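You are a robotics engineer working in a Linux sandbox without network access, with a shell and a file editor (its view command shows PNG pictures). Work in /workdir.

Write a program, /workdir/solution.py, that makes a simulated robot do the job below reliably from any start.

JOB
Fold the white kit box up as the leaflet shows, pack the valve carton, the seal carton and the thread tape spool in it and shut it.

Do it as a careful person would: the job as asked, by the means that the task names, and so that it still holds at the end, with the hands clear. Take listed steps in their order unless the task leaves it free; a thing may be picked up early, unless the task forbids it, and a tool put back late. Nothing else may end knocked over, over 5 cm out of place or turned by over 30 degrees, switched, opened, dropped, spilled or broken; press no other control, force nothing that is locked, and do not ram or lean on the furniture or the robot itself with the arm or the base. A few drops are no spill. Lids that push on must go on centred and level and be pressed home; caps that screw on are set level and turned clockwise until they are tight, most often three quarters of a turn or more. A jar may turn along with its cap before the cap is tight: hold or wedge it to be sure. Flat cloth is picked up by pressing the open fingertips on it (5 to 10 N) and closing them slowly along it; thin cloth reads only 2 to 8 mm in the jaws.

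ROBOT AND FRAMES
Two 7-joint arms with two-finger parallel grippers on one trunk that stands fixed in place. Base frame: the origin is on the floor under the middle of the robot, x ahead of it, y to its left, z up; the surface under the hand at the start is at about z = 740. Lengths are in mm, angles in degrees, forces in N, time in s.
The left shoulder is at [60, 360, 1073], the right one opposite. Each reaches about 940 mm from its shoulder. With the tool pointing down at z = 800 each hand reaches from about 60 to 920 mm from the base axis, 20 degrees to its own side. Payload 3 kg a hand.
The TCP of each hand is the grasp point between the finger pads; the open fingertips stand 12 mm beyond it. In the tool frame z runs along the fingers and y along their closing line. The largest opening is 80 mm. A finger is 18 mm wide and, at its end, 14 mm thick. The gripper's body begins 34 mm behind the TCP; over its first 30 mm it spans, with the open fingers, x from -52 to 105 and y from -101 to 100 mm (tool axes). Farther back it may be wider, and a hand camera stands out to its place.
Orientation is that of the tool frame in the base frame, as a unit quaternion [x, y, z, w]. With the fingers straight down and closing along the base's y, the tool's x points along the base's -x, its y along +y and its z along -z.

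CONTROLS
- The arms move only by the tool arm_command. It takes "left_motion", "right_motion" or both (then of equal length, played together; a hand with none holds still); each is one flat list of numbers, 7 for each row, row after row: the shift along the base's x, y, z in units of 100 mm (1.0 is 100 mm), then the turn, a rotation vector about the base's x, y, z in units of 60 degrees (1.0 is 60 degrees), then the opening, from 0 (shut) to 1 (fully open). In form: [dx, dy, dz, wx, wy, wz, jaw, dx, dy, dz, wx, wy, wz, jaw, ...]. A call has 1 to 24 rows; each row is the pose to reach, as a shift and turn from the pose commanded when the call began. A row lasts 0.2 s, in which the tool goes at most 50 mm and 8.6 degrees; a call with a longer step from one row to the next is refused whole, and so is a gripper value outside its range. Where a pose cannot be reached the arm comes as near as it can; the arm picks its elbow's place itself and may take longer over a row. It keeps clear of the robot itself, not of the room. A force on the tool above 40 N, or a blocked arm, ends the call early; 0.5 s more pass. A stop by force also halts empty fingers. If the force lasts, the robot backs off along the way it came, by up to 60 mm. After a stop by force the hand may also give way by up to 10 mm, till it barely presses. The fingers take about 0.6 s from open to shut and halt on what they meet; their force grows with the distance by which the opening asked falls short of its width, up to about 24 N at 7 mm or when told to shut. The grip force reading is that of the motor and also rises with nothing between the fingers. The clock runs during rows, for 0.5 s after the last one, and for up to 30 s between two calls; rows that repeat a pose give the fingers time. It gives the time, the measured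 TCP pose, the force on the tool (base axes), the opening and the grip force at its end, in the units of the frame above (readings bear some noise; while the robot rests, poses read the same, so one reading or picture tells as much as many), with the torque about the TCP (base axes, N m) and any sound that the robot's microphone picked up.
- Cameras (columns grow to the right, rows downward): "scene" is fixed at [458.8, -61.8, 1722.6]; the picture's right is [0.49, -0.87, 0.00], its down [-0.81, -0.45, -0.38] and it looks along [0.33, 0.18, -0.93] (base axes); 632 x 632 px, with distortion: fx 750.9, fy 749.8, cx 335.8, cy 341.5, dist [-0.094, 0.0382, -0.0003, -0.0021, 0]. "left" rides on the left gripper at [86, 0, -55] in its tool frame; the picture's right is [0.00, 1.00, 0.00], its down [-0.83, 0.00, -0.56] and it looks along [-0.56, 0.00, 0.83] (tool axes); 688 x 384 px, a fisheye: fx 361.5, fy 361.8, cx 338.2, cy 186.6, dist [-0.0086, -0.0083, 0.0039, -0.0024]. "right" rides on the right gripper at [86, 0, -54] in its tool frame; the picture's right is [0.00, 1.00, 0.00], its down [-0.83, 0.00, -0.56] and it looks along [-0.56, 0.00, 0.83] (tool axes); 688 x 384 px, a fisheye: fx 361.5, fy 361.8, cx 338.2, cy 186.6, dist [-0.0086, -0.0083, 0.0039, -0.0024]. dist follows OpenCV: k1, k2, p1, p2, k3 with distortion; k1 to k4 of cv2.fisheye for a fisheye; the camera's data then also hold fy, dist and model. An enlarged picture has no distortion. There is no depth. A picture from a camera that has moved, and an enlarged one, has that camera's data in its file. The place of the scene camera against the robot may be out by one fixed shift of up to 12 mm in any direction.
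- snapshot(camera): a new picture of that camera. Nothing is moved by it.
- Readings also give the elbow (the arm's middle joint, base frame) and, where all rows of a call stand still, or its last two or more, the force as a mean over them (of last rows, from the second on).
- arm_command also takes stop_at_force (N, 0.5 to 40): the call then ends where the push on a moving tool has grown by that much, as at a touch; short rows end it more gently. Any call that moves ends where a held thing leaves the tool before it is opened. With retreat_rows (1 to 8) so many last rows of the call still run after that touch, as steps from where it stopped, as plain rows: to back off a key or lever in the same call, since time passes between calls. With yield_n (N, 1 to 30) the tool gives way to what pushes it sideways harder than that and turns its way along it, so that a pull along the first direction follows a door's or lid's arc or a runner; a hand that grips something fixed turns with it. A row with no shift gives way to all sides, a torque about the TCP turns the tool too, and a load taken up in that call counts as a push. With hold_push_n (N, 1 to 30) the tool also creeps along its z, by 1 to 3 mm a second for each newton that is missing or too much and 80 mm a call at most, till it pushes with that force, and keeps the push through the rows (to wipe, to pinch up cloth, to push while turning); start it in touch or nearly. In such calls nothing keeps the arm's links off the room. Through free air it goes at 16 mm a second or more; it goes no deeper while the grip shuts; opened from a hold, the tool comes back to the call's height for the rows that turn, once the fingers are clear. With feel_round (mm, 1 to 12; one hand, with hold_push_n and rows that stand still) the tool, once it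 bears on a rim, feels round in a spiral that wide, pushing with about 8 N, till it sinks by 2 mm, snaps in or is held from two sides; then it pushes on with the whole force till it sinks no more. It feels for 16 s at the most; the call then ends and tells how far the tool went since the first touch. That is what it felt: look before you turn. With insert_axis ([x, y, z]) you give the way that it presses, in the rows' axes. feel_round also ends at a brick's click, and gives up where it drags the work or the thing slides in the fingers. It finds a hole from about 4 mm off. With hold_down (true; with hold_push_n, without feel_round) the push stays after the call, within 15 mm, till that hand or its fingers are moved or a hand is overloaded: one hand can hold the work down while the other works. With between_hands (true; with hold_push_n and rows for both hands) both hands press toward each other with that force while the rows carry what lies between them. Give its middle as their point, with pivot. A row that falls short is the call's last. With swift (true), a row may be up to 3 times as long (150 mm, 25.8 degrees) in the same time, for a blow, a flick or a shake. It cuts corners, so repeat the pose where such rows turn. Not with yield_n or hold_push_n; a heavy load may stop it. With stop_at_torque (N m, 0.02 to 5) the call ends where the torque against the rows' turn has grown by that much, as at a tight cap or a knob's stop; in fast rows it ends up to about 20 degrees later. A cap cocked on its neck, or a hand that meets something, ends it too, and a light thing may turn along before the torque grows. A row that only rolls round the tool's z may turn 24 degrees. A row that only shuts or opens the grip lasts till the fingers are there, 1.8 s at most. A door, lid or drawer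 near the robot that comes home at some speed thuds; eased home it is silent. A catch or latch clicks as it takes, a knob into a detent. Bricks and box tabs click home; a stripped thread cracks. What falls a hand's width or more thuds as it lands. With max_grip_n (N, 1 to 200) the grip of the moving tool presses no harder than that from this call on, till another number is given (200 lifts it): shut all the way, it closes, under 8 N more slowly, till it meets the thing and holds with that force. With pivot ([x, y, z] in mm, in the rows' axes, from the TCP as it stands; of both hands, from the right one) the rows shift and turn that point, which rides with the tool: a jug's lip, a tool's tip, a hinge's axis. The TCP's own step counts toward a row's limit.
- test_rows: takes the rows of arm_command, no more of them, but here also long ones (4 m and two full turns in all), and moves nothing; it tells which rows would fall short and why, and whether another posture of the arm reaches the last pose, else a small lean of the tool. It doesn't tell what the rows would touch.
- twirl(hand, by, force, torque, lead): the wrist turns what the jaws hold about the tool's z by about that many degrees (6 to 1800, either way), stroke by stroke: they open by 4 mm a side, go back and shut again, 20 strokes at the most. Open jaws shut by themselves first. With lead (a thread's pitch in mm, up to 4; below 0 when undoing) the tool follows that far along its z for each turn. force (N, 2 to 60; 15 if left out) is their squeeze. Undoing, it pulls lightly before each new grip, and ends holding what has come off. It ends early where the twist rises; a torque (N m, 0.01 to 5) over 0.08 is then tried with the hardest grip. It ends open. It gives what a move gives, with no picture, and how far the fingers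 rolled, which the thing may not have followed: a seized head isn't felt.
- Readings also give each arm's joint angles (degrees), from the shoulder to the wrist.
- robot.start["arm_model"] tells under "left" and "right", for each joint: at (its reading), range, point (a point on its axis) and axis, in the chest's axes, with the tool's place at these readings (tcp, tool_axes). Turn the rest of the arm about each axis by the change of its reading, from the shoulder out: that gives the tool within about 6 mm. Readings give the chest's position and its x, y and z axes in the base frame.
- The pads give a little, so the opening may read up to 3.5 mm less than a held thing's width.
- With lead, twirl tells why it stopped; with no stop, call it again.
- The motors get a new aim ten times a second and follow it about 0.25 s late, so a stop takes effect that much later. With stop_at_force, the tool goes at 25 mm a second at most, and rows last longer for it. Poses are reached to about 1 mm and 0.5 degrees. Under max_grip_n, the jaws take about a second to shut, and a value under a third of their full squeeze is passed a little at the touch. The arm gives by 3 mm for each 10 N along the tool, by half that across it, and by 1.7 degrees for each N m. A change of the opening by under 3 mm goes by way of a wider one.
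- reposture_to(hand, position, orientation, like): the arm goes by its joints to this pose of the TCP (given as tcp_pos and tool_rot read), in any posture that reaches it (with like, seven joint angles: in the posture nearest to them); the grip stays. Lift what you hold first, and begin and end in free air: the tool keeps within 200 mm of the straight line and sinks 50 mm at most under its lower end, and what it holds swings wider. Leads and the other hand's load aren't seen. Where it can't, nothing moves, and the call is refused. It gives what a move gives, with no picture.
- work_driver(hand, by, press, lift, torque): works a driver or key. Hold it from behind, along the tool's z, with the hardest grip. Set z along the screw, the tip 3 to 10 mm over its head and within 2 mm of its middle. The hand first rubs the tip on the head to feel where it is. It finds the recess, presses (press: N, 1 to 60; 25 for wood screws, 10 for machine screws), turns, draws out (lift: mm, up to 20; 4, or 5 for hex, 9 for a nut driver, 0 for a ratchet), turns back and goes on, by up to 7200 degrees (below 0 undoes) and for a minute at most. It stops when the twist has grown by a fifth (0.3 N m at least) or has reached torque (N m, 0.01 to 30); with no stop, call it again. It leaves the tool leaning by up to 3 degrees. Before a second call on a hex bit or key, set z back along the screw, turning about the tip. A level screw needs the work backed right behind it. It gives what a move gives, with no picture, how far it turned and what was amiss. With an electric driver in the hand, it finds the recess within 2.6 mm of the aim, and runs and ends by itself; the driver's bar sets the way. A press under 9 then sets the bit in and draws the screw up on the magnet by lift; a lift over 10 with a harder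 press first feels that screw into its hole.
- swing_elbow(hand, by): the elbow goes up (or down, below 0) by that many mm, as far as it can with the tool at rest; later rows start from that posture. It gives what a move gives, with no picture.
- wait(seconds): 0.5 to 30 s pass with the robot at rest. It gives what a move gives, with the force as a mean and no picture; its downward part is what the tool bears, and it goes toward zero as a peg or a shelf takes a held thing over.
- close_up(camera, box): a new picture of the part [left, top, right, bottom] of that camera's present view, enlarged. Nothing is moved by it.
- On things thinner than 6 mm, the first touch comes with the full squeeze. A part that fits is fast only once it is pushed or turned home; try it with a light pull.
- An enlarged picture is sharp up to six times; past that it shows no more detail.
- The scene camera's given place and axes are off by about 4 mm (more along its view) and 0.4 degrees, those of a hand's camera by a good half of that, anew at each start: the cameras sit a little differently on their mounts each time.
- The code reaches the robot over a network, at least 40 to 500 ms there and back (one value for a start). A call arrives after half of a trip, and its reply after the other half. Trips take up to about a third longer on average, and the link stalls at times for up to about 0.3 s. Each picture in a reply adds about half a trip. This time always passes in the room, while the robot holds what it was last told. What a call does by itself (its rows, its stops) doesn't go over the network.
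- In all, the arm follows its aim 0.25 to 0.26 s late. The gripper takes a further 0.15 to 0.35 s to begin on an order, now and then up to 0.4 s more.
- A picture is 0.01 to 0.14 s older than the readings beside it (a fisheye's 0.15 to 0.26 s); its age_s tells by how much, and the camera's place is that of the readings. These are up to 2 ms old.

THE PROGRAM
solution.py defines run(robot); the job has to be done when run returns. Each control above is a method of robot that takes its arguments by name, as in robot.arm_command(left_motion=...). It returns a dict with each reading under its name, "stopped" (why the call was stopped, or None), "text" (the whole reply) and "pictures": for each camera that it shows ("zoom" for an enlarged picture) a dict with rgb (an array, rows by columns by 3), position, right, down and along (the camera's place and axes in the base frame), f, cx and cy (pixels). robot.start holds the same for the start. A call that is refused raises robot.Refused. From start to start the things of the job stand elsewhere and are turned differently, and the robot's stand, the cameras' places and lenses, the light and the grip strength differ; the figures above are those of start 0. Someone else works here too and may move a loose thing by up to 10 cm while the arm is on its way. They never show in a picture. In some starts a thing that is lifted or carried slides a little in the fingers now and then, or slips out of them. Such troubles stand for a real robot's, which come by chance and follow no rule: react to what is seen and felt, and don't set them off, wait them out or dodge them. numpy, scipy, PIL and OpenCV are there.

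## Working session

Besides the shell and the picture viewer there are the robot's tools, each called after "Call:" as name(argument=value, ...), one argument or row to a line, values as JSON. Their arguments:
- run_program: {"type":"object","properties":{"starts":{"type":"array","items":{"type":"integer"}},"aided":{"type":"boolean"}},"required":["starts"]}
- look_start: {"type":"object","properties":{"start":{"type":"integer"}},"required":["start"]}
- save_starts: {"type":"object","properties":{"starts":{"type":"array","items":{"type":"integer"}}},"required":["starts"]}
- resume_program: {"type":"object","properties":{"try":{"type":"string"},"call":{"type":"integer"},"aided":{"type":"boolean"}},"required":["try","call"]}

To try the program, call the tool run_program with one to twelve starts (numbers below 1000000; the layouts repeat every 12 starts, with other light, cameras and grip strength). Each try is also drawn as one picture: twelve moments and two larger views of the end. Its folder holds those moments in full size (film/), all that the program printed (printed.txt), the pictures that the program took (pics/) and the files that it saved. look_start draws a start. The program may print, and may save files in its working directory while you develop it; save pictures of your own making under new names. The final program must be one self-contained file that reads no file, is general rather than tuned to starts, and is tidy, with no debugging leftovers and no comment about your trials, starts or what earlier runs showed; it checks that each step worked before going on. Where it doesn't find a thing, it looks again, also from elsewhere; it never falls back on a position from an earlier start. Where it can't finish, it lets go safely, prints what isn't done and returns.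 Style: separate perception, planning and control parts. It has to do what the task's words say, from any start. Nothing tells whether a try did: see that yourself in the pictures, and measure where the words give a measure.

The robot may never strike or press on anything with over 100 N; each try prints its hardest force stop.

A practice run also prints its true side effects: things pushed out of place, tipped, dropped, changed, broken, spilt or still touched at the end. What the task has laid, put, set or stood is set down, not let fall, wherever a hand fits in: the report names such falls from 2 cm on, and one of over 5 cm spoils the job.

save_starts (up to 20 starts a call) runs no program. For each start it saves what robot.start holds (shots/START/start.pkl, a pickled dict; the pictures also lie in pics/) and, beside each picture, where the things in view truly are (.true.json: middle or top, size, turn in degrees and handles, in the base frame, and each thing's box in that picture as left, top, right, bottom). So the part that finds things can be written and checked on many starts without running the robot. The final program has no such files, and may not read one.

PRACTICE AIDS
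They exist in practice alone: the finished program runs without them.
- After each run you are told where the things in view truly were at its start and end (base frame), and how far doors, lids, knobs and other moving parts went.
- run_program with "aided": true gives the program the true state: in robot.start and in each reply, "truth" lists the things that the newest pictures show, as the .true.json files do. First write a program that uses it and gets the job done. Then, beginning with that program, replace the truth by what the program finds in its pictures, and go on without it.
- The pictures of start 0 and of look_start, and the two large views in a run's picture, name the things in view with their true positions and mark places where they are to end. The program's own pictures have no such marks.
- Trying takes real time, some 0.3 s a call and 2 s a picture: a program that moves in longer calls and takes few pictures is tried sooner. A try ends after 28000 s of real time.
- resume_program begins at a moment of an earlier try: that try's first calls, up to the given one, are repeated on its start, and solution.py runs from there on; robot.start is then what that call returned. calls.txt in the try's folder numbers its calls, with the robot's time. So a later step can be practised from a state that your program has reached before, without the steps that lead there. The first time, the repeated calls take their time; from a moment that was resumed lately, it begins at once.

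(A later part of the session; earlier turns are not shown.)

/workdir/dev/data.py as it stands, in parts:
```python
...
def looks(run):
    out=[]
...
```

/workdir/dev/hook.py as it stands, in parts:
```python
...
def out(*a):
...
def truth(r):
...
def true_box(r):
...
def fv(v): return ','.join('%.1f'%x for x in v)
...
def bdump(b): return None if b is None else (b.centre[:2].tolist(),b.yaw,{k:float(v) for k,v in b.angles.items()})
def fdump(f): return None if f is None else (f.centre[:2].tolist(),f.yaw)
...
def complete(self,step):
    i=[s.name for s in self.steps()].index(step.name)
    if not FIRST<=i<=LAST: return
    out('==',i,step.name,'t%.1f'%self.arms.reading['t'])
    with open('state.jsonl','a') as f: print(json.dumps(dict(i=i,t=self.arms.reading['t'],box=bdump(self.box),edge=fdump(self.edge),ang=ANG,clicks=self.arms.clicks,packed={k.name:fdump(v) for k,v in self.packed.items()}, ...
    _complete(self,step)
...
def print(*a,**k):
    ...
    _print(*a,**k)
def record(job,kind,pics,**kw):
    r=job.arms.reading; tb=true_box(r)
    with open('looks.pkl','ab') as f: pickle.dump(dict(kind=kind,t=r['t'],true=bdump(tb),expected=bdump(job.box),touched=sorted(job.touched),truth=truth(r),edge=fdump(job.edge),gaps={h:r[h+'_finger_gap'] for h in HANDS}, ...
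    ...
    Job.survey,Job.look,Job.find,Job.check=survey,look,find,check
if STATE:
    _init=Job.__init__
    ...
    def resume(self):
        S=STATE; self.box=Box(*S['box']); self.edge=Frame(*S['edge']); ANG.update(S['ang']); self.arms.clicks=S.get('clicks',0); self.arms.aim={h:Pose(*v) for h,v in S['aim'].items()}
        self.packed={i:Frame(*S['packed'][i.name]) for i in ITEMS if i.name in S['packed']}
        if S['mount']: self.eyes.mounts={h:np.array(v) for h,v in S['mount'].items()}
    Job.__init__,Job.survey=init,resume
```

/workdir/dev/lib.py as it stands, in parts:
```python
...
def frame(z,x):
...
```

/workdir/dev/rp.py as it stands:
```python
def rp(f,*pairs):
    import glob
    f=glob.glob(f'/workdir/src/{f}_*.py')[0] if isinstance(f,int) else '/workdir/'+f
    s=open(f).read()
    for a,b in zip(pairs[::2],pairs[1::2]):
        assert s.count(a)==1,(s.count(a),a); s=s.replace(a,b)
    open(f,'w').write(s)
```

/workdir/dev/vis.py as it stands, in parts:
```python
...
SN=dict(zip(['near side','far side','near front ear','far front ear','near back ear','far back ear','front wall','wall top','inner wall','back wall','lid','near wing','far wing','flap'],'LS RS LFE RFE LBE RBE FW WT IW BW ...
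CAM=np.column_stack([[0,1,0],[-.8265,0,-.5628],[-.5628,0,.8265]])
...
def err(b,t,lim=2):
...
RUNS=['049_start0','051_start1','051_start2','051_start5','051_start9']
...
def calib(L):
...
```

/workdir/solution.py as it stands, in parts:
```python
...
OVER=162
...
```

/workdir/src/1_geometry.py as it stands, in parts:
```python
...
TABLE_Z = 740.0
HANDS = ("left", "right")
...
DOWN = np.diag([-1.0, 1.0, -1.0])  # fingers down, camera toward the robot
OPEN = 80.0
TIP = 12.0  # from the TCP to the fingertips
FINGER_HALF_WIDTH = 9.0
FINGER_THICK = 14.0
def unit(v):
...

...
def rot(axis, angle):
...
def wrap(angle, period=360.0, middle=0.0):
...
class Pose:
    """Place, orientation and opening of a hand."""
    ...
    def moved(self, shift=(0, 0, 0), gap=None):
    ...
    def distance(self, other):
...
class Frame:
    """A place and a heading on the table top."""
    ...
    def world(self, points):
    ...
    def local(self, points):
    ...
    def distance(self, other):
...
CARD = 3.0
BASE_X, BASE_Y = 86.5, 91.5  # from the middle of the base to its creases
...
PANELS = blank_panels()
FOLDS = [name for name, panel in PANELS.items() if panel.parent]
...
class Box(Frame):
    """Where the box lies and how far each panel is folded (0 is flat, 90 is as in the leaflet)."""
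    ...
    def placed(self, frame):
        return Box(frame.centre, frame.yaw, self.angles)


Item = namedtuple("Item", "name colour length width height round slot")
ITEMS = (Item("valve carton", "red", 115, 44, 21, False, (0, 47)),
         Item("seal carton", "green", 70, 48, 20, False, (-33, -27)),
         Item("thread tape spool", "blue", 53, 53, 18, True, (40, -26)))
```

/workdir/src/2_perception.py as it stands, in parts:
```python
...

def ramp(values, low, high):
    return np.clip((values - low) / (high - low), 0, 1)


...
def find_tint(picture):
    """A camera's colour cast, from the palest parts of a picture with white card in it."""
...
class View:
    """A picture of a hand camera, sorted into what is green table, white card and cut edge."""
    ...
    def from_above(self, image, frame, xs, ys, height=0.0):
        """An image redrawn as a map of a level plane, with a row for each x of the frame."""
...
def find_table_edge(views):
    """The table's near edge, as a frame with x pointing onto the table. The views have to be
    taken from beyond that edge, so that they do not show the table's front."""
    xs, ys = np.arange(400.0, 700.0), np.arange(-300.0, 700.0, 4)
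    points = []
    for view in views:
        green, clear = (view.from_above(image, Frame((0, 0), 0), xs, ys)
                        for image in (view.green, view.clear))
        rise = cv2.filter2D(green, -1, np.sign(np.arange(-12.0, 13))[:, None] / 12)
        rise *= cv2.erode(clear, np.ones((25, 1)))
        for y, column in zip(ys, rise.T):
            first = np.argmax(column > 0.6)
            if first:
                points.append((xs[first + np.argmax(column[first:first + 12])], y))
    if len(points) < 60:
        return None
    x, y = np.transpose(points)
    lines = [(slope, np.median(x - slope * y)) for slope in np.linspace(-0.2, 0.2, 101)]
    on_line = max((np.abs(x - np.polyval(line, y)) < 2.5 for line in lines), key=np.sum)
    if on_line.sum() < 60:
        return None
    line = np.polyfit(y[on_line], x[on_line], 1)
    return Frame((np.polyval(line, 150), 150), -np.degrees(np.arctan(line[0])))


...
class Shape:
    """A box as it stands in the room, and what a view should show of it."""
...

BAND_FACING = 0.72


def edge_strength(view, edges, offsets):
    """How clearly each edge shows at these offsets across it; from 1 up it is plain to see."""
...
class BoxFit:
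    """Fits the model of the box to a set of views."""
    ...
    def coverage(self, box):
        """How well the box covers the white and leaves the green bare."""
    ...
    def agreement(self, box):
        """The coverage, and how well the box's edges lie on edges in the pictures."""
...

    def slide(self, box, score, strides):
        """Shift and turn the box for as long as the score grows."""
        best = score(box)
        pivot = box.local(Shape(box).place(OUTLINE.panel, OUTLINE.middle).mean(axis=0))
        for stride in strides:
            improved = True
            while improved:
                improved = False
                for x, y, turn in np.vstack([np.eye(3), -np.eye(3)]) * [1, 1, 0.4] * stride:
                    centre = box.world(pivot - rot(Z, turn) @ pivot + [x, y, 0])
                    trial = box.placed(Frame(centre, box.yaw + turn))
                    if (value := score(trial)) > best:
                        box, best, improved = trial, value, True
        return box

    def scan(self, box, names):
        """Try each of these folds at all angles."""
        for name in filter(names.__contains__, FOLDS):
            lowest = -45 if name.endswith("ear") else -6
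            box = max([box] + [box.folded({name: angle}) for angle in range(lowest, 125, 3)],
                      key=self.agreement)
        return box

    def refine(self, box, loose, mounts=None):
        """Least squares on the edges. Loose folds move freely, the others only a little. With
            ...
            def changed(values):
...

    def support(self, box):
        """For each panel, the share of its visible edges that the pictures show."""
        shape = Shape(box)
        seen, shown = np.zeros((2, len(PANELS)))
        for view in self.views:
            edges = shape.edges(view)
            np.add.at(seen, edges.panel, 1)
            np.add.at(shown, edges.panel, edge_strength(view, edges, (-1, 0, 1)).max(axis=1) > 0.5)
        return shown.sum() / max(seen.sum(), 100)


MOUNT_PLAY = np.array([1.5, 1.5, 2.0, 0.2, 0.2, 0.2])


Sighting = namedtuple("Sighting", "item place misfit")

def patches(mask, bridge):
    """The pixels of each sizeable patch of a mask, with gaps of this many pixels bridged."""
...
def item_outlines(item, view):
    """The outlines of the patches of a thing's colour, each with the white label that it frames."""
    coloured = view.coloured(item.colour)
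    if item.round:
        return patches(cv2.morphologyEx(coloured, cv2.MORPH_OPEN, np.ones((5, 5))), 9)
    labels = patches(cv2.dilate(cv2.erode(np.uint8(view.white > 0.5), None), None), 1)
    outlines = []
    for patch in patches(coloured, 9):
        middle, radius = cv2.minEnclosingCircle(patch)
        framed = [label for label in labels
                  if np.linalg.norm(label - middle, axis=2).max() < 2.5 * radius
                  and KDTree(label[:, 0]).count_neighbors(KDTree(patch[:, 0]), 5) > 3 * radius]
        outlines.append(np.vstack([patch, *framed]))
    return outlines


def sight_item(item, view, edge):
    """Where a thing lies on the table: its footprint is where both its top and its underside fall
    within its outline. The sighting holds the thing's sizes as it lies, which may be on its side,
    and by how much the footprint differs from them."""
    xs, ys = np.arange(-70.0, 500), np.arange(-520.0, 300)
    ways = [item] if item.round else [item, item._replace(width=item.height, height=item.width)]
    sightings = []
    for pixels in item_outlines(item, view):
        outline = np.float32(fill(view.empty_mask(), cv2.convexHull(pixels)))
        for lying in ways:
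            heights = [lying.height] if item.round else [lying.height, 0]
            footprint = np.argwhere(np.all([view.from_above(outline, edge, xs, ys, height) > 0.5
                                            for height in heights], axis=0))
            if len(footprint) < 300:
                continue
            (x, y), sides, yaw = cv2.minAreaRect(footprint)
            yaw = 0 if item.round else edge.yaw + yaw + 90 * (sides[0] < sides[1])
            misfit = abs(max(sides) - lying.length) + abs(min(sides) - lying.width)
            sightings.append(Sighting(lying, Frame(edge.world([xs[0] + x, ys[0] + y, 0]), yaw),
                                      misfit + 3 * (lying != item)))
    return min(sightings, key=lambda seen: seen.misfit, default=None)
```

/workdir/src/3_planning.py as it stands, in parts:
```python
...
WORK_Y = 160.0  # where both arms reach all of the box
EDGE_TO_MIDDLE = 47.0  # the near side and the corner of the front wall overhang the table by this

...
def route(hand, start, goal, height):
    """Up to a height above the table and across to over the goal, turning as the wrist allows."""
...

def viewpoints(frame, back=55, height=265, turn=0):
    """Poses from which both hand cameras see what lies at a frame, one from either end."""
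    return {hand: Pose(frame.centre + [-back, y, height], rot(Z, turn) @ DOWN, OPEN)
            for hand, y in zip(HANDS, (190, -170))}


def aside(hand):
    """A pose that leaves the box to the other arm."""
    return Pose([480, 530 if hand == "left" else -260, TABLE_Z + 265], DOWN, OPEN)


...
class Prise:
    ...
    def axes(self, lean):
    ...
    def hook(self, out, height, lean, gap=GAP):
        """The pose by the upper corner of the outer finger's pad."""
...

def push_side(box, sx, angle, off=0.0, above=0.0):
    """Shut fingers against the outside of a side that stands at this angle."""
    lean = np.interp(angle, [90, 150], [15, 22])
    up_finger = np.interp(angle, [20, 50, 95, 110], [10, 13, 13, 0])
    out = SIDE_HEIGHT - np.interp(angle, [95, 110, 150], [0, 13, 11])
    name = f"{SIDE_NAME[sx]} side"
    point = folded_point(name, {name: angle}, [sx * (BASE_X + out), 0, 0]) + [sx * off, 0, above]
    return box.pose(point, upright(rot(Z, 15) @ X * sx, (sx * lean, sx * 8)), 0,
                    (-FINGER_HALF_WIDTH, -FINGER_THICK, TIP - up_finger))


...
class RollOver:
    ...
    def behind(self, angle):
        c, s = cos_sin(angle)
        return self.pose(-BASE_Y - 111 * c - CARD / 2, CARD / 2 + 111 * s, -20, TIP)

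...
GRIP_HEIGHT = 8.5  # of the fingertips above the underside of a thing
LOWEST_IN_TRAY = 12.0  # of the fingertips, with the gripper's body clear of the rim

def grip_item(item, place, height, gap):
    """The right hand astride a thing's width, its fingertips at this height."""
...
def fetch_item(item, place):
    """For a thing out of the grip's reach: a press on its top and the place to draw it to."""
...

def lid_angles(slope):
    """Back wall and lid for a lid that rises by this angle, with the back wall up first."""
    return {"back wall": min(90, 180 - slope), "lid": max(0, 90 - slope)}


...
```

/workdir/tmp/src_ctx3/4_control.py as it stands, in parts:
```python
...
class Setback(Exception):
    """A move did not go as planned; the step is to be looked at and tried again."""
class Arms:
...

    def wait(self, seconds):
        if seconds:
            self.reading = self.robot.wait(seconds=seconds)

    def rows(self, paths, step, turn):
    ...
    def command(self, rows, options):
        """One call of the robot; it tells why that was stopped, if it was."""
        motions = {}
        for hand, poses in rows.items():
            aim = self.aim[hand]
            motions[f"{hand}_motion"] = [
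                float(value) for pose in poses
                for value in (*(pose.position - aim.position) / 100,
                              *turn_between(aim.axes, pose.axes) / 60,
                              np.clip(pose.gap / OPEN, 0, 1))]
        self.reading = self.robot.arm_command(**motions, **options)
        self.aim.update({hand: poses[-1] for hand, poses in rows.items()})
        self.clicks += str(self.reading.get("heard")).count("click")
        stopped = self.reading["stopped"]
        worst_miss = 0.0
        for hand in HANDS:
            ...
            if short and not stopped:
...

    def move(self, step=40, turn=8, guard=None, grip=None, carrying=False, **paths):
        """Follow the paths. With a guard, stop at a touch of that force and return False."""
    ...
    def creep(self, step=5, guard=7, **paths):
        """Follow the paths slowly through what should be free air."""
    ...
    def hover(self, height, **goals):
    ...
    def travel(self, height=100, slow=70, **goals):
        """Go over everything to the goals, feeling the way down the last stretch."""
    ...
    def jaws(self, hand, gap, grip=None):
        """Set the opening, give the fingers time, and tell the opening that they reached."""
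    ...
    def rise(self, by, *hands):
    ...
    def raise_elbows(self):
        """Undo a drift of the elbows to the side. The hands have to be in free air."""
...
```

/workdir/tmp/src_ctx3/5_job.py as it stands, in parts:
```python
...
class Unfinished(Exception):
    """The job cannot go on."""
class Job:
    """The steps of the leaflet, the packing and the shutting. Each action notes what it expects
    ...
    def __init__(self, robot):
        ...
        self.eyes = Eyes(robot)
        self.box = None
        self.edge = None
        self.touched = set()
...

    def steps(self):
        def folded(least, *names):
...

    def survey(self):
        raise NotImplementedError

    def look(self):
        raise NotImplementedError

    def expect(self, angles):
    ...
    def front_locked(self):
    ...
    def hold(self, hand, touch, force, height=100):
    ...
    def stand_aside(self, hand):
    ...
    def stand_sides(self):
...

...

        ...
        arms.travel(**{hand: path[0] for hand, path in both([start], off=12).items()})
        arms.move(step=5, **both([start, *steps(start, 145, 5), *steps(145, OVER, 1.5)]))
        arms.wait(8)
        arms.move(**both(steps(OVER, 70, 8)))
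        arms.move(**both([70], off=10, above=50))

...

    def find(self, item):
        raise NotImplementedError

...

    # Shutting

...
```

```bash
cd /workdir && ./P - <<'E'
from rp import rp
rp(2,'''    """The table's near edge, as a frame with x pointing onto the table. The views have to be
    taken from beyond that edge, so that they do not show the table's front."""''','''    """The table's near edge, as a frame at its right end with x pointing onto the table. The
    views have to be taken from beyond that edge, so that they do not show the table's front."""''',
'np.arange(-300.0, 700.0, 4)','np.arange(-500.0, 700.0, 4)',
'''    line = np.polyfit(y[on_line], x[on_line], 1)
    return Frame((np.polyval(line, 150), 150), -np.degrees(np.arctan(line[0])))''','''    line, end = np.polyfit(y[on_line], x[on_line], 1), y[on_line].min()
    return Frame((np.polyval(line, end), end), -np.degrees(np.arctan(line[0])))''',
'''

BAND_FACING = 0.72
''','','''

MOUNT_PLAY = np.array([1.5, 1.5, 2.0, 0.2, 0.2, 0.2])
''','''

def find_blank(views, edge, mounts):
    """Search the table for the flat blank, and correct the cameras' mounts by it."""
    fit = BoxFit(views, edge)
    box = max((Box(edge.world([x, y, 0]), yaw) for x in range(40, 300, 60)
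               for y in range(200, 700, 60) for yaw in range(-170, 180, 20)), key=fit.coverage)
    box = fit.refine(fit.slide(box), (), mounts)
    return box if fit.support(box) > 0.85 else None


def track_box(views, edge, guesses, loose):
    """The box as the views show it, from guesses at it and the folds that may have changed."""
    fit = BoxFit(views, edge)
    box = max((fit.settle(guess, loose) for guess in guesses), key=fit.agreement)
    if fit.support(box) < 0.8:
        around = [box.placed(Frame(box.world([x, y, 0]), box.yaw + turn))
                  for x in (-80, 0, 80) for y in (-80, 0, 80) for turn in (-30, 0, 30)]
        box = max(box, fit.settle(max(around, key=fit.coverage), FOLDS), key=fit.agreement)
    return box if fit.support(box) > 0.7 else None
''','def ramp(','''BAND_FACING = 0.72  # the cosine from which on a cut edge counts as facing the camera
MOUNT_PLAY = np.array([1.5, 1.5, 2.0, 0.2, 0.2, 0.2])  # of a hand camera: shifts, then turns


def ramp(''',
'''    def slide(self, box, score, strides):
        """Shift and turn the box for as long as the score grows."""
        best = score(box)''','''    def slide(self, box):
        """Shift and turn the box for as long as its coverage grows."""
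        best = self.coverage(box)''','for stride in strides','for stride in (16, 8, 4, 2)','value := score(trial)','value := self.coverage(trial)',
'''        """Try each of these folds at all angles."""
        for name in filter(names.__contains__, FOLDS):
            lowest = -45 if name.endswith("ear") else -6
            box = max([box] + [box.folded({name: angle}) for angle in range(lowest, 125, 3)],
                      key=self.agreement)
        return box
''','''        """Try each of these folds at all angles, and take one that fits clearly better."""
        for name in sorted(names, key=FOLDS.index):
            angles = range(-45 if name.endswith("ear") else -6, 125, 3)
            best = max((box.folded({name: angle}) for angle in angles), key=self.agreement)
            if self.agreement(best) > self.agreement(box) + 5:
                box = best
        return box
''','''    def support(self, box):
        """For each panel, the share of its visible edges that the pictures show."""
        shape = Shape(box)
        seen, shown = np.zeros((2, len(PANELS)))
        for view in self.views:
            edges = shape.edges(view)
            np.add.at(seen, edges.panel, 1)
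            np.add.at(shown, edges.panel, edge_strength(view, edges, (-1, 0, 1)).max(axis=1) > 0.5)
        return shown.sum() / max(seen.sum(), 100)
''','''    def settle(self, box, loose):
        box = self.refine(self.slide(box), loose)
        for _ in range(3):
            better = self.scan(box, loose)
            if better is box:
                break
            box = self.refine(self.slide(better), loose)
        return box

    def support(self, box):
        """The share of the box's visible edges that the pictures show."""
        shape = Shape(box)
        shown = np.concatenate([edge_strength(view, shape.edges(view), (-1, 0, 1)).max(axis=1) > 0.5
                                for view in self.views])
        return shown.sum() / max(len(shown), 100)
''','patches(cv2.dilate(cv2.erode(np.uint8(view.white > 0.5), None), None), 1)','patches(cv2.erode(np.uint8(view.white > 0.5), None), 1)','KDTree(patch[:, 0]), 5)','KDTree(patch[:, 0]), 6)',
'np.arange(-70.0, 500), np.arange(-520.0, 300)','np.arange(-50.0, 500), np.arange(0.0, 700)',
'def sight_item(item, view, edge):\n    """Where a thing lies on the table:','def sight_item(item, view, edge, within):\n    """Where a thing lies, among the places within a test:',
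'''    return min(sightings, key=lambda seen: seen.misfit, default=None)
''','''    return min((seen for seen in sightings if seen.misfit < 45 and within(seen.place)),
               key=lambda seen: seen.misfit, default=None)


def sight_packed(item, views, edge, box):
    """A thing lies in the tray if the views from both ends put it there, and at the same place."""
    sightings = [sight_item(item, view, edge, box.holds) for view in views]
    if all(sightings) and sightings[0].place.distance(sightings[1].place) < 35:
        return min(sightings, key=lambda seen: seen.misfit)
    return None


def held_offset(item, view, pose, underside):
    """How far a held thing sits off the middle of the jaws, from the end that the camera sees."""
    toward = unit(pose.axes[:, 0] * [1, 1, 0])
    tips = Frame(pose.position + pose.axes[:, 2] * TIP, np.degrees(np.arctan2(toward[1], toward[0])))
    xs = np.arange(0.0, 80)
    coloured = cv2.morphologyEx(view.coloured(item.colour), cv2.MORPH_OPEN, np.ones((7, 7)))
    strip = view.from_above(coloured, tips, xs, [-3, 0, 3], underside + item.height * item.round)
    if not strip.any():
        return np.zeros(3)
    return toward * (xs[strip.any(axis=1)].max() - item.length / 2)


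class Eyes:
    """The two hand cameras, each with its colour cast and the way it sits on its mount."""

    def __init__(self, robot):
        self.robot = robot
        self.mounts = {hand: np.zeros(6) for hand in HANDS}
        self.tints = {}

    def view(self, hand, pose):
        picture = self.robot.snapshot(camera=hand)["pictures"][hand]
        if hand not in self.tints:
            self.tints[hand] = find_tint(picture)
        return View(hand, picture, pose, self.mounts[hand], self.tints[hand])
''')
rp(1,'''        return Box(frame.centre, frame.yaw, self.angles)
''','''        return Box(frame.centre, frame.yaw, self.angles)

    def holds(self, place):
        return np.abs(self.local(place.centre)).max() < BASE_X - 10
''')
rp(3,'EDGE_TO_MIDDLE = 47.0','EDGE_TO_MIDDLE = 44.0',
'''        return self.pose(-BASE_Y - 111 * c - CARD / 2, CARD / 2 + 111 * s, -20, TIP)''','''        return self.pose(-BASE_Y - 111 * c - CARD / 2, CARD / 2 + 111 * s, -20, TIP,
                         gap=np.interp(angle, [35, 75], [0, 60]))''',
'''def push_side(''','''SIDES_OVER = 162.0  # from here the sides spring back to upright


def push_side(''',
'''def aside(hand):''','''ITEM_VIEWPOINTS = [Pose([x, y, TABLE_Z + 290], rot(Z, turn) @ DOWN, OPEN)
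                   for x, y, turn in ((610, -150, 0), (740, -120, 0), (700, -100, 180))]


def aside(hand):''',
'''def lid_angles(slope):''','''def free_slot(item, box, packed):
    """Where in the tray a thing and the fingers beside it have room, as near its own slot as may
    be. The others are normally in theirs, but one that slipped from the fingers can lie anywhere."""
    def rectangle(thing, place):
        half = np.array([(1, 1, 0), (1, -1, 0), (-1, -1, 0), (-1, 1, 0)]) / 2
        return box.local(place.world(half * [thing.length, thing.width, 0]))[:, :2]

    inside = 82
    floor = np.pad(np.ones((2 * inside - 1,) * 2, np.uint8), 1)
    for seen in packed:
        cv2.fillPoly(floor, [np.int32(rectangle(seen.item, seen.place) + inside)], 0)
    y, x = np.mgrid[-inside:inside + 1, -inside:inside + 1]
    taken = (((abs(x) <= item.length / 2) & (abs(y) <= item.width / 2))
             | ((abs(x) <= FINGER_HALF_WIDTH) & (abs(y) <= item.width / 2 + FINGER_THICK - 6)))
    room = cv2.erode(cv2.distanceTransform(floor, cv2.DIST_L2, 3), np.uint8(taken))
    best = np.argmax(np.minimum(room, 4) - np.hypot(x - item.slot[0], y - item.slot[1]) / 50)
    return Frame(box.world([x.flat[best], y.flat[best], 0]), box.yaw)


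def lid_angles(slope):''')
rp(4,'''            self.reading = self.robot.wait(seconds=seconds)
''','''            self.take(self.robot.wait(seconds=seconds))
''','''    def wait(self''','''    def take(self, reading):
        self.reading = reading
        self.clicks += str(reading.get("heard")).count("click")

    def wait(self''','self.reading = self.robot.arm_command(**motions, **options)','self.take(self.robot.arm_command(**motions, **options))',
'''        self.clicks += str(self.reading.get("heard")).count("click")
        stopped''','        stopped')
s=open('src/5_job.py').read()
a=s.index('    def find(self, item):'); b=s.index('    # Shutting')
s=s[:a]+'''    def sight(self, item):
        """What the right hand's camera shows of a thing, from where it is."""
        self.arms.wait(0.5)
        return sight_item(item, self.eyes.view("right", self.arms.pose("right")), self.edge,
                          lambda place: self.edge.local(place.centre)[0] > 0)

    def find(self, item):
        sightings = []
        for pose in ITEM_VIEWPOINTS:
            self.arms.hover(265, right=pose)
            if seen := self.sight(item):
                if seen.misfit < 12:
                    return seen
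                sightings.append(seen)
        if not sightings:
            raise Setback(f"the {item.name} is not to be seen")
        return min(sightings, key=lambda seen: seen.misfit)

    def reach_over(self, item):
        """Bring the open jaws over a thing, until it is seen to lie still below them."""
        arms, seen = self.arms, None
        for _ in range(8):
            lying, place, _ = seen or self.find(item)
            if fetch := fetch_item(lying, place):
                touch, pull = fetch
                self.hold("right", touch, 4)
                arms.move(step=5, right=arms.aim["right"].moved(pull))
                arms.move(step=10, right=arms.aim["right"].moved(Z * 40 + unit(pull) * 10))
                seen = None
                continue
            arms.travel(110, right=grip_item(lying, place, lying.height + 40, lying.width + 16))
            seen = self.sight(item)
            if seen and seen.place.distance(place) + abs(wrap(seen.place.yaw - place.yaw, 180)) < 5:
                return seen
        raise Setback(f"the {item.name} does not lie still within reach")

    def pack(self, item):
        arms = self.arms
        self.stand_aside("left")
        item, place, _ = self.reach_over(item)
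        arms.creep(right=[grip_item(item, place, height, item.width + 16)
                          for height in (item.height + 15, GRIP_HEIGHT)])
        if abs(arms.jaws("right", 0, grip=16) - item.width) > 5:
            raise Setback(f"the {item.name} is not between the fingers")
        slot = free_slot(item, self.box, self.packed.values())
        arms.move(step=15, carrying=True, right=grip_item(item, place, 45, 0))
        arms.move(step=25, carrying=True,
                  right=route("right", arms.aim["right"], grip_item(item, slot, CARRY_HEIGHT, 0),
                              CARRY_HEIGHT + TIP))
        arms.wait(0.5)
        pose = arms.pose("right")
        if abs(pose.gap - item.width) > 5:
            raise Setback(f"the {item.name} has slipped from the fingers")
        offset = held_offset(item, self.eyes.view("right", pose), pose, CARRY_HEIGHT - GRIP_HEIGHT)
        arms.move(step=5, guard=4, carrying=True,
                  right=[grip_item(item, slot, height, 0).moved(-offset)
                         for height in (CARRY_HEIGHT, LOWEST_IN_TRAY)])
        arms.jaws("right", item.width + 6, grip=200)
        arms.rise(75, "right")

'''+s[b:]
open('src/5_job.py','w').write(s)
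rp(3,'LOWEST_IN_TRAY =','CARRY_HEIGHT = 78.0  # of the fingertips, with the thing clear of the rim\nLOWEST_IN_TRAY =')
rp(5,'OVER, 1.5','SIDES_OVER, 1.5','steps(OVER','steps(SIDES_OVER','''    def survey(self):
        raise NotImplementedError

    def look(self):
        raise NotImplementedError
''','''    def views(self, poses):
        try:
            self.arms.hover(265, **poses)
        except Setback:
            for hand, pose in poses.items():
                self.arms.hover(265, **{hand: pose})
        self.arms.raise_elbows()
        self.arms.wait(0.5)
        return [self.eyes.view(hand, self.arms.pose(hand)) for hand in HANDS]

    def survey(self):
        """Find the table's edge and the blank, looking from this side and from beyond them."""
        for x, y in ((640, 110), (600, 200), (660, 20)):
            near = self.views(viewpoints(Frame((x, y), 0), back=0, height=330))
            far = self.views(viewpoints(Frame((x, y), 0), back=-80, height=290, turn=180))
            edge = find_table_edge(far)
            self.box = self.last_seen = edge and find_blank(near + far, edge, self.eyes.mounts)
            if self.box:
                self.edge = find_table_edge(far) or edge
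                return
        raise Unfinished("the flat blank is not to be seen")

    def look(self):
        """Measure the box and see what is in it. The lid, once over, hides the far side of the
        box from here; then, and when the box is not made out, it is looked at from beyond too."""
        views = []
        for back, height, turn in ((55, 265, 0), (-55, 265, 180), (20, 340, 0)):
            views += self.views(viewpoints(self.box, back, height, turn))
            if "lid" in self.touched and len(views) == 2:
                continue
            if box := track_box(views, self.edge, (self.box, self.last_seen), self.touched):
                break
        else:
            raise Unfinished("the box is not to be made out")
        self.box, self.last_seen, self.touched = box, box, set()
        if self.front_locked() and box.angles["back wall"] < 70:
            self.packed = {item: seen for item in ITEMS
                           if (seen := sight_packed(item, views[:2], self.edge, box))}
''','''        self.box = None
''','''        self.box = self.last_seen = None
''')
rp(3,'def viewpoints(frame, back=55, height=265, turn=0)','def viewpoints(frame, back, height, turn=0)')
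# dev hook
s=open('dev/hook.py').read()
a=s.index('def record(job'); b=s.index('if STATE:')
s=s[:a]+'''_jinit=Job.__init__
def jinit(self,robot): _jinit(self,robot); self.eyes.job=self
Job.__init__=jinit
_view=Eyes.view
def view(self,hand,pose):
    import inspect
    v=_view(self,hand,pose); job=self.job; r=job.arms.reading; p=v.picture
    kind=[f.function for f in inspect.stack(0) if isinstance(f.frame.f_locals.get('self'),Job) and f.function not in('views','sight','<listcomp>')][0]
    with open('views.pkl','ab') as f: pickle.dump(dict(kind=kind,t=r['t'],hand=hand,pose=(pose.position,pose.axes,pose.gap),mount=self.mounts[hand],tint=self.tints[hand],true=bdump(true_box(r)),expected=bdump(job.box),last=bdump(job.last_seen),touched=sorted(job.touched),truth=truth(r),edge=fdump(job.edge),pic={**{k:v for k,v in p.items() if k!='rgb'},'png':cv2.imencode('.png',p['rgb'])[1]}),f)
    return v
Eyes.view=view
def report(self,word):
    b=self.box; t=true_box(self.arms.reading); e=''
    if t:
        d=t.local(b.centre); e='ERR %.1f,%.1f,%.1f '%(d[0],d[1],wrap(b.yaw-t.yaw))+' '.join('%s%+.0f'%(SN[n],b.angles[n]-t.angles[n]) for n in FOLDS if abs(b.angles[n]-t.angles[n])>4)
    out(word,fv(b.centre[:2]),'%.1f'%b.yaw,' '.join('%s=%.0f'%(SN[n],a) for n,a in b.angles.items() if abs(a-SHOWN.get(n,0))>3 or n in TOUCHED),'sup %.2f'%SUP[-1],' '.join('%s@%d,%d'%(i.name[0],*b.local(s.place.centre)[:2]) for i,s in self.packed.items()),e); SHOWN.update(b.angles)
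SUP=[]; SHOWN={}; TOUCHED=set(); _support=BoxFit.support
def support(self,box): SUP.append(_support(self,box)); return SUP[-1]
BoxFit.support=support
_look,_survey,_sight,_held=Job.look,Job.survey,Job.sight,held_offset
def look(self): TOUCHED.clear(); TOUCHED.update(self.touched); _look(self); report(self,'look')
def survey(self): _survey(self); report(self,'look survey edge %s %.1f'%(fv(self.edge.centre[:2]),self.edge.yaw))
def sight(self,item):
    s=_sight(self,item); out('  sight',item.name[:5],s and '%s y%.0f m%.0f w%d'%(fv(s.place.centre[:2]),s.place.yaw,s.misfit,s.item.width)); return s
def held_offset(*a):
    o=_held(*a); out('  held',fv(o),'BAD'*bool(np.linalg.norm(o)>8)); return o
Job.look,Job.survey,Job.sight=look,survey,sight
'''+s[b:]
s=s.replace("mount={h:list(v) for h,v in getattr(self.eyes,'mounts',{}).items()}","mount={h:list(v) for h,v in self.eyes.mounts.items()},tint={h:v.tolist() for h,v in self.eyes.tints.items()}")
s=s.replace("packed={k.name:fdump(v) for","packed={k.name:fdump(v.place) for").replace("{i:Frame(*S['packed'][i.name]) for","{i:Sighting(i,Frame(*S['packed'][i.name]),0) for")
s=s.replace("self.box=Box(*S['box'])","self.box=self.last_seen=Box(*S['box'])").replace("for h,v in S['mount'].items()}","for h,v in S['mount'].items()}; self.eyes.tints={h:np.array(v) for h,v in S['tint'].items()}")
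open('dev/hook.py','w').write(s)
E
cat > tmp/t7.py <<'E'
from vis import *
import sys
rng=np.random.default_rng(0)
for r in sys.argv[1:] or RUNS:
    L=looks(r); V,b,M,edge=calib(L); t0=time.time(); b=find_blank(V,edge,M); print(r,edge.centre,err(b,Box(*L[1]['true'])),time.time()-t0); prev=None
    for i,d in enumerate(L):
        if d['kind']=='check' and d['truth'][d['item']]['centre'][2]>780:
            it=[x for x in ITEMS if x.name==d['item']][0]; v=views(d,M)[0]; p=v.picture; A=np.column_stack([p[k] for k in('right','down','along')])@CAM.T; P=Pose(p['position']-A@[86,0,-54],A,50)
            print('held',held_offset(it,v,P,69.5),(d['truth'][d['item']]['centre']-P.position))
        if d['kind']!='look': continue
        T=Box(*d['true']); E=Box(*d['expected'])
        if prev and d['touched']:
            t0=time.time(); P=Box(*prev['true']); sh=lambda b:b.placed(Frame(b.centre+rng.uniform(-50,50,3),b.yaw+rng.uniform(-15,15)))
            a=track_box(views(d,M),edge,(sh(E),sh(P)),d['touched']); b=track_box(views(prev,M),edge,(sh(E),sh(P)),d['touched']); c=track_box(views(d,M),edge,(sh(P),),d['touched'])
            print(' ',i,a and err(a,T,4),'| undone',b and err(b,P,4),'| from last',c and err(c,T,4),'t %.1f'%(time.time()-t0))
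        prev=d
E
./P tmp/t7.py 051_start5 051_start2; ./B
```

```text
Traceback (most recent call last):
  File "/workdir/tmp/t7.py", line 5, in <module>
    L=looks(r); V,b,M,edge=calib(L); t0=time.time(); b=find_blank(V,edge,M); print(r,edge.centre,err(b,Box(*L[1]['true'])),time.time()-t0); prev=None
                                                                                                 ~~~^^^^^^^^^^^^^^^^^^^^^^
  File "/workdir/dev/vis.py", line 21, in err
    d=t.local(b.centre); return 'd %.1f %.1f %.2f '%(d[0],d[1],wrap(b.yaw-t.yaw))+' '.join('%s %.0f/%.0f'%(SN[n],b.angles[n],t.angles[n]) for n in FOLDS if abs(b.angles[n]-t.angles[n])>lim)
              ^^^^^^^^
AttributeError: 'NoneType' object has no attribute 'centre'
```

```bash
cd /workdir && cat > tmp/t8.py <<'E'
from vis import *
for r in RUNS:
    L=looks(r); V,b,M,edge=calib(L); fit=BoxFit(V,edge)
    box = max((Box(edge.world([x, y, 0]), yaw) for x in range(40, 300, 60) for y in range(200, 700, 60) for yaw in range(-170, 180, 20)), key=fit.coverage)
    print(edge.centre,box.centre,box.yaw,b.centre,b.yaw,fit.coverage(box),fit.coverage(fit.slide(box)),fit.coverage(b))
E
./P tmp/t8.py
```

```text
[ 536.69 -340.    740.  ] [694.64 100.74 740.  ] -110.0 [702.67 130.92 740.  ] 3.849655036131563 3962.0066 3982.8394 4586.8193
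[ 535.86 -280.    740.  ] [635.78 280.01 740.  ] -170.0 [662.96 140.39 740.  ] 14.551273868777308 4503.172 4804.211 5105.4287
[ 530.34 -344.    740.  ] [750.71  95.82 740.  ] -90.0 [720.96 159.36 740.  ] -6.806229618991291 3582.4258 3813.888 4071.1953
[ 540.97 -324.    740.  ] [697.94 296.77 740.  ] 170.0 [664.18 153.78 740.  ] -6.07315773935465 3987.9875 4143.561 4445.772
[ 534.04 -336.    740.  ] [690.64 165.08 740.  ] -30.0 [688.13 155.07 740.  ] -21.82017829495986 3983.5093 4367.921 4369.011
```

```bash
cd /workdir && ./P - <<'E'
from rp import rp
rp(2,'''    box = max((Box(edge.world([x, y, 0]), yaw) for x in range(40, 300, 60)
               for y in range(200, 700, 60) for yaw in range(-170, 180, 20)), key=fit.coverage)
    box = fit.refine(fit.slide(box), (), mounts)
''','''    places = [edge.world([x, y, 0]) for x in range(50, 300, 70) for y in range(200, 700, 70)]
    guesses = [fit.slide(max((Box(place, yaw) for place in places), key=fit.coverage))
               for yaw in range(-150, 181, 30)]
    box = fit.refine(max(guesses, key=fit.coverage), (), mounts)
''')
rp('dev/vis.py','return V,b,M,edge','return V,b,M,find_table_edge(V[2:])')
E
./P tmp/t7.py 051_start5 051_start2; ./B
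```

```text
051_start5 [ 532.83 -340.    740.  ] d -0.2 -0.8 -0.25  2.108304500579834
  4 d -0.1 -1.1 -0.19  | undone d -0.1 -1.2 -0.23  | from last d -0.2 -1.1 -0.20  t 1.9
  5 d -0.0 -1.4 -0.15  | undone d -0.1 -1.0 -0.20  | from last d -0.1 -1.4 -0.16  t 2.3
  6 d -0.5 -1.7 -0.14  | undone d -0.1 -1.4 -0.16  | from last d -1.9 -1.3 -0.38 FW 5/0 IW -7/0 RS -8/88 RFE 15/-14 RBE 13/-14 t 17.4
  7 d -0.9 -1.2 -0.20  | undone d -0.5 -1.7 -0.15  | from last d -0.9 -1.1 -0.20  t 3.4
  8 d -0.4 -1.0 -0.30  | undone d -0.9 -1.1 -0.22  | from last d -0.5 -1.2 -0.27  t 3.4
  9 d -0.6 -0.7 -0.29  | undone d -0.4 -0.9 -0.30  | from last d -0.6 -0.6 -0.30  t 2.6
  10 d -0.9 -1.9 -0.10 WT 72/80 IW 114/99 | undone d -0.6 -0.8 -0.29 WT -11/1 IW 13/1 | from last None t 23.9
  11 d -0.7 -0.2 -0.35  | undone d -0.8 -1.4 -0.17  | from last d -0.7 -1.1 -0.26  t 3.9
  12 d -0.9 -1.1 -0.26  | undone d -0.7 0.2 -0.41  | from last d -0.9 -1.1 -0.26  t 3.7
  13 d -1.3 -1.1 -0.21  | undone d -0.9 -1.1 -0.26  | from last d -1.3 -1.1 -0.20 WT 75/81 t 3.1
  14 d -1.1 -1.4 -0.22 WT 77/81 | undone d -1.3 -1.1 -0.20  | from last d -1.1 -1.4 -0.22 WT 77/81 t 3.5
  15 d -0.7 -1.0 -0.30 WT 76/81 | undone d -1.2 -1.4 -0.22  | from last d -0.7 -1.1 -0.30 WT 23/81 IW 161/98 LFE 101/90 t 10.5
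  16 d -1.0 -1.0 -0.35 WT 77/81 | undone d -0.7 -0.9 -0.30  | from last d -1.0 -1.0 -0.35 WT 77/81 t 3.6
held [-0.5  -0.01 -0.  ] [  0.02  -0.18 -12.1 ]
held [-0. -0.  0.] [  0.71  -0.43 -11.69]
held [-1.5  -0.02  0.  ] [  0.42  -0.12 -12.17]
  29 d -0.3 0.7 -0.28 FL 73/67 RW 60/87 LBE 112/90 | undone d -1.1 -1.3 -0.38  | from last None t 18.5
  30 d -0.0 0.6 -0.33 FL 80/90 RS 93/89 | undone d -0.5 0.7 -0.34 FL 73/67 | from last d 0.3 0.7 -0.26 BW 106/90 LID 75/91 FL 95/90 t 7.2
051_start2 [ 531.1 -344.   740. ] d 0.4 -1.4 -0.15  1.963468313217163
  5 d -0.3 -1.2 -0.07 RS 56/26 | undone d 0.0 -1.2 -0.16  | from last d -0.3 -1.2 -0.07 RS 56/26 t 2.5
  6 d 0.1 -1.3 -0.08  | undone d -0.1 -1.3 -0.02  | from last d 0.1 -1.3 -0.08  t 1.7
  7 d -0.3 -0.8 -0.21  | undone d -0.5 -1.2 -0.20 RS 60/25 RFE -7/0 RBE -6/0 | from last d -0.1 -0.8 -0.21 RS -11/88 RFE 14/-15 RBE 12/-15 t 10.8
  8 d -0.4 -1.3 -0.16  | undone d -0.3 -0.8 -0.21  | from last d -0.4 -1.2 -0.17  t 2.8
  9 d -0.2 -0.9 -0.18  | undone d -0.4 -1.2 -0.17  | from last d -0.1 -0.9 -0.18  t 2.8
  10 d -0.8 -1.3 -0.16  | undone d -0.1 -0.9 -0.18  | from last d -0.8 -1.3 -0.17  t 1.8
  11 d -0.7 -0.9 -0.19 IW 110/98 LFE 98/90 | undone d -0.7 -1.4 -0.15  | from last None t 20.1
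  12 d -0.1 -0.5 -0.20  | undone d -0.8 -1.0 -0.19  | from last d -0.1 -0.5 -0.20  t 3.1
  13 d -0.3 -0.7 -0.20  | undone d -0.1 -0.5 -0.20  | from last d -0.3 -0.7 -0.20  t 2.8
  14 d -0.8 -1.2 -0.16  | undone d -0.3 -0.8 -0.20  | from last d -0.8 -1.2 -0.16  t 2.2
  15 d -0.6 -1.3 -0.11  | undone d -0.8 -1.2 -0.16  | from last d -0.6 -1.3 -0.12  t 2.6
  16 d -0.4 -1.0 -0.30  | undone d -0.6 -1.3 -0.12  | from last d -0.4 -1.0 -0.30  t 2.8
  17 d -0.6 -0.8 -0.22  | undone d -0.4 -1.0 -0.29  | from last d -0.6 -0.9 -0.22  t 2.7
held [ 0.5 -0.   0. ] [  1.82  -0.14 -11.95]
held [ 1.   -0.01  0.  ] [  2.02  -0.25 -13.5 ]
held [-3.5   0.03 -0.  ] [  1.11  -0.24 -13.47]
  31 d 0.3 -0.2 0.03 FL 77/68 RW 52/88 | undone d -0.2 -1.0 -0.25  | from last None t 18.3
  32 d -0.3 -0.4 -0.14 FL 75/87 | undone d 0.3 -0.2 -0.03 FL 78/68 | from last d 0.1 -0.4 -0.10 FL 74/87 RS 94/89 t 9.2
```

```bash
cd /workdir && ./P - <<'E'
from rp import rp
rp(5,'''        """Measure the box and see what is in it. The lid, once over, hides the far side of the
        box from here; then, and when the box is not made out, it is looked at from beyond too."""''','''        """Measure the box and see what is in it. The slope of the far side and the wing behind
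        the lid show only from beyond the box; more views follow while it is not made out."""''','if "lid" in self.touched and','if self.touched & {"far side", "lid"} and')
E
./B
```

```text
(no output)
```

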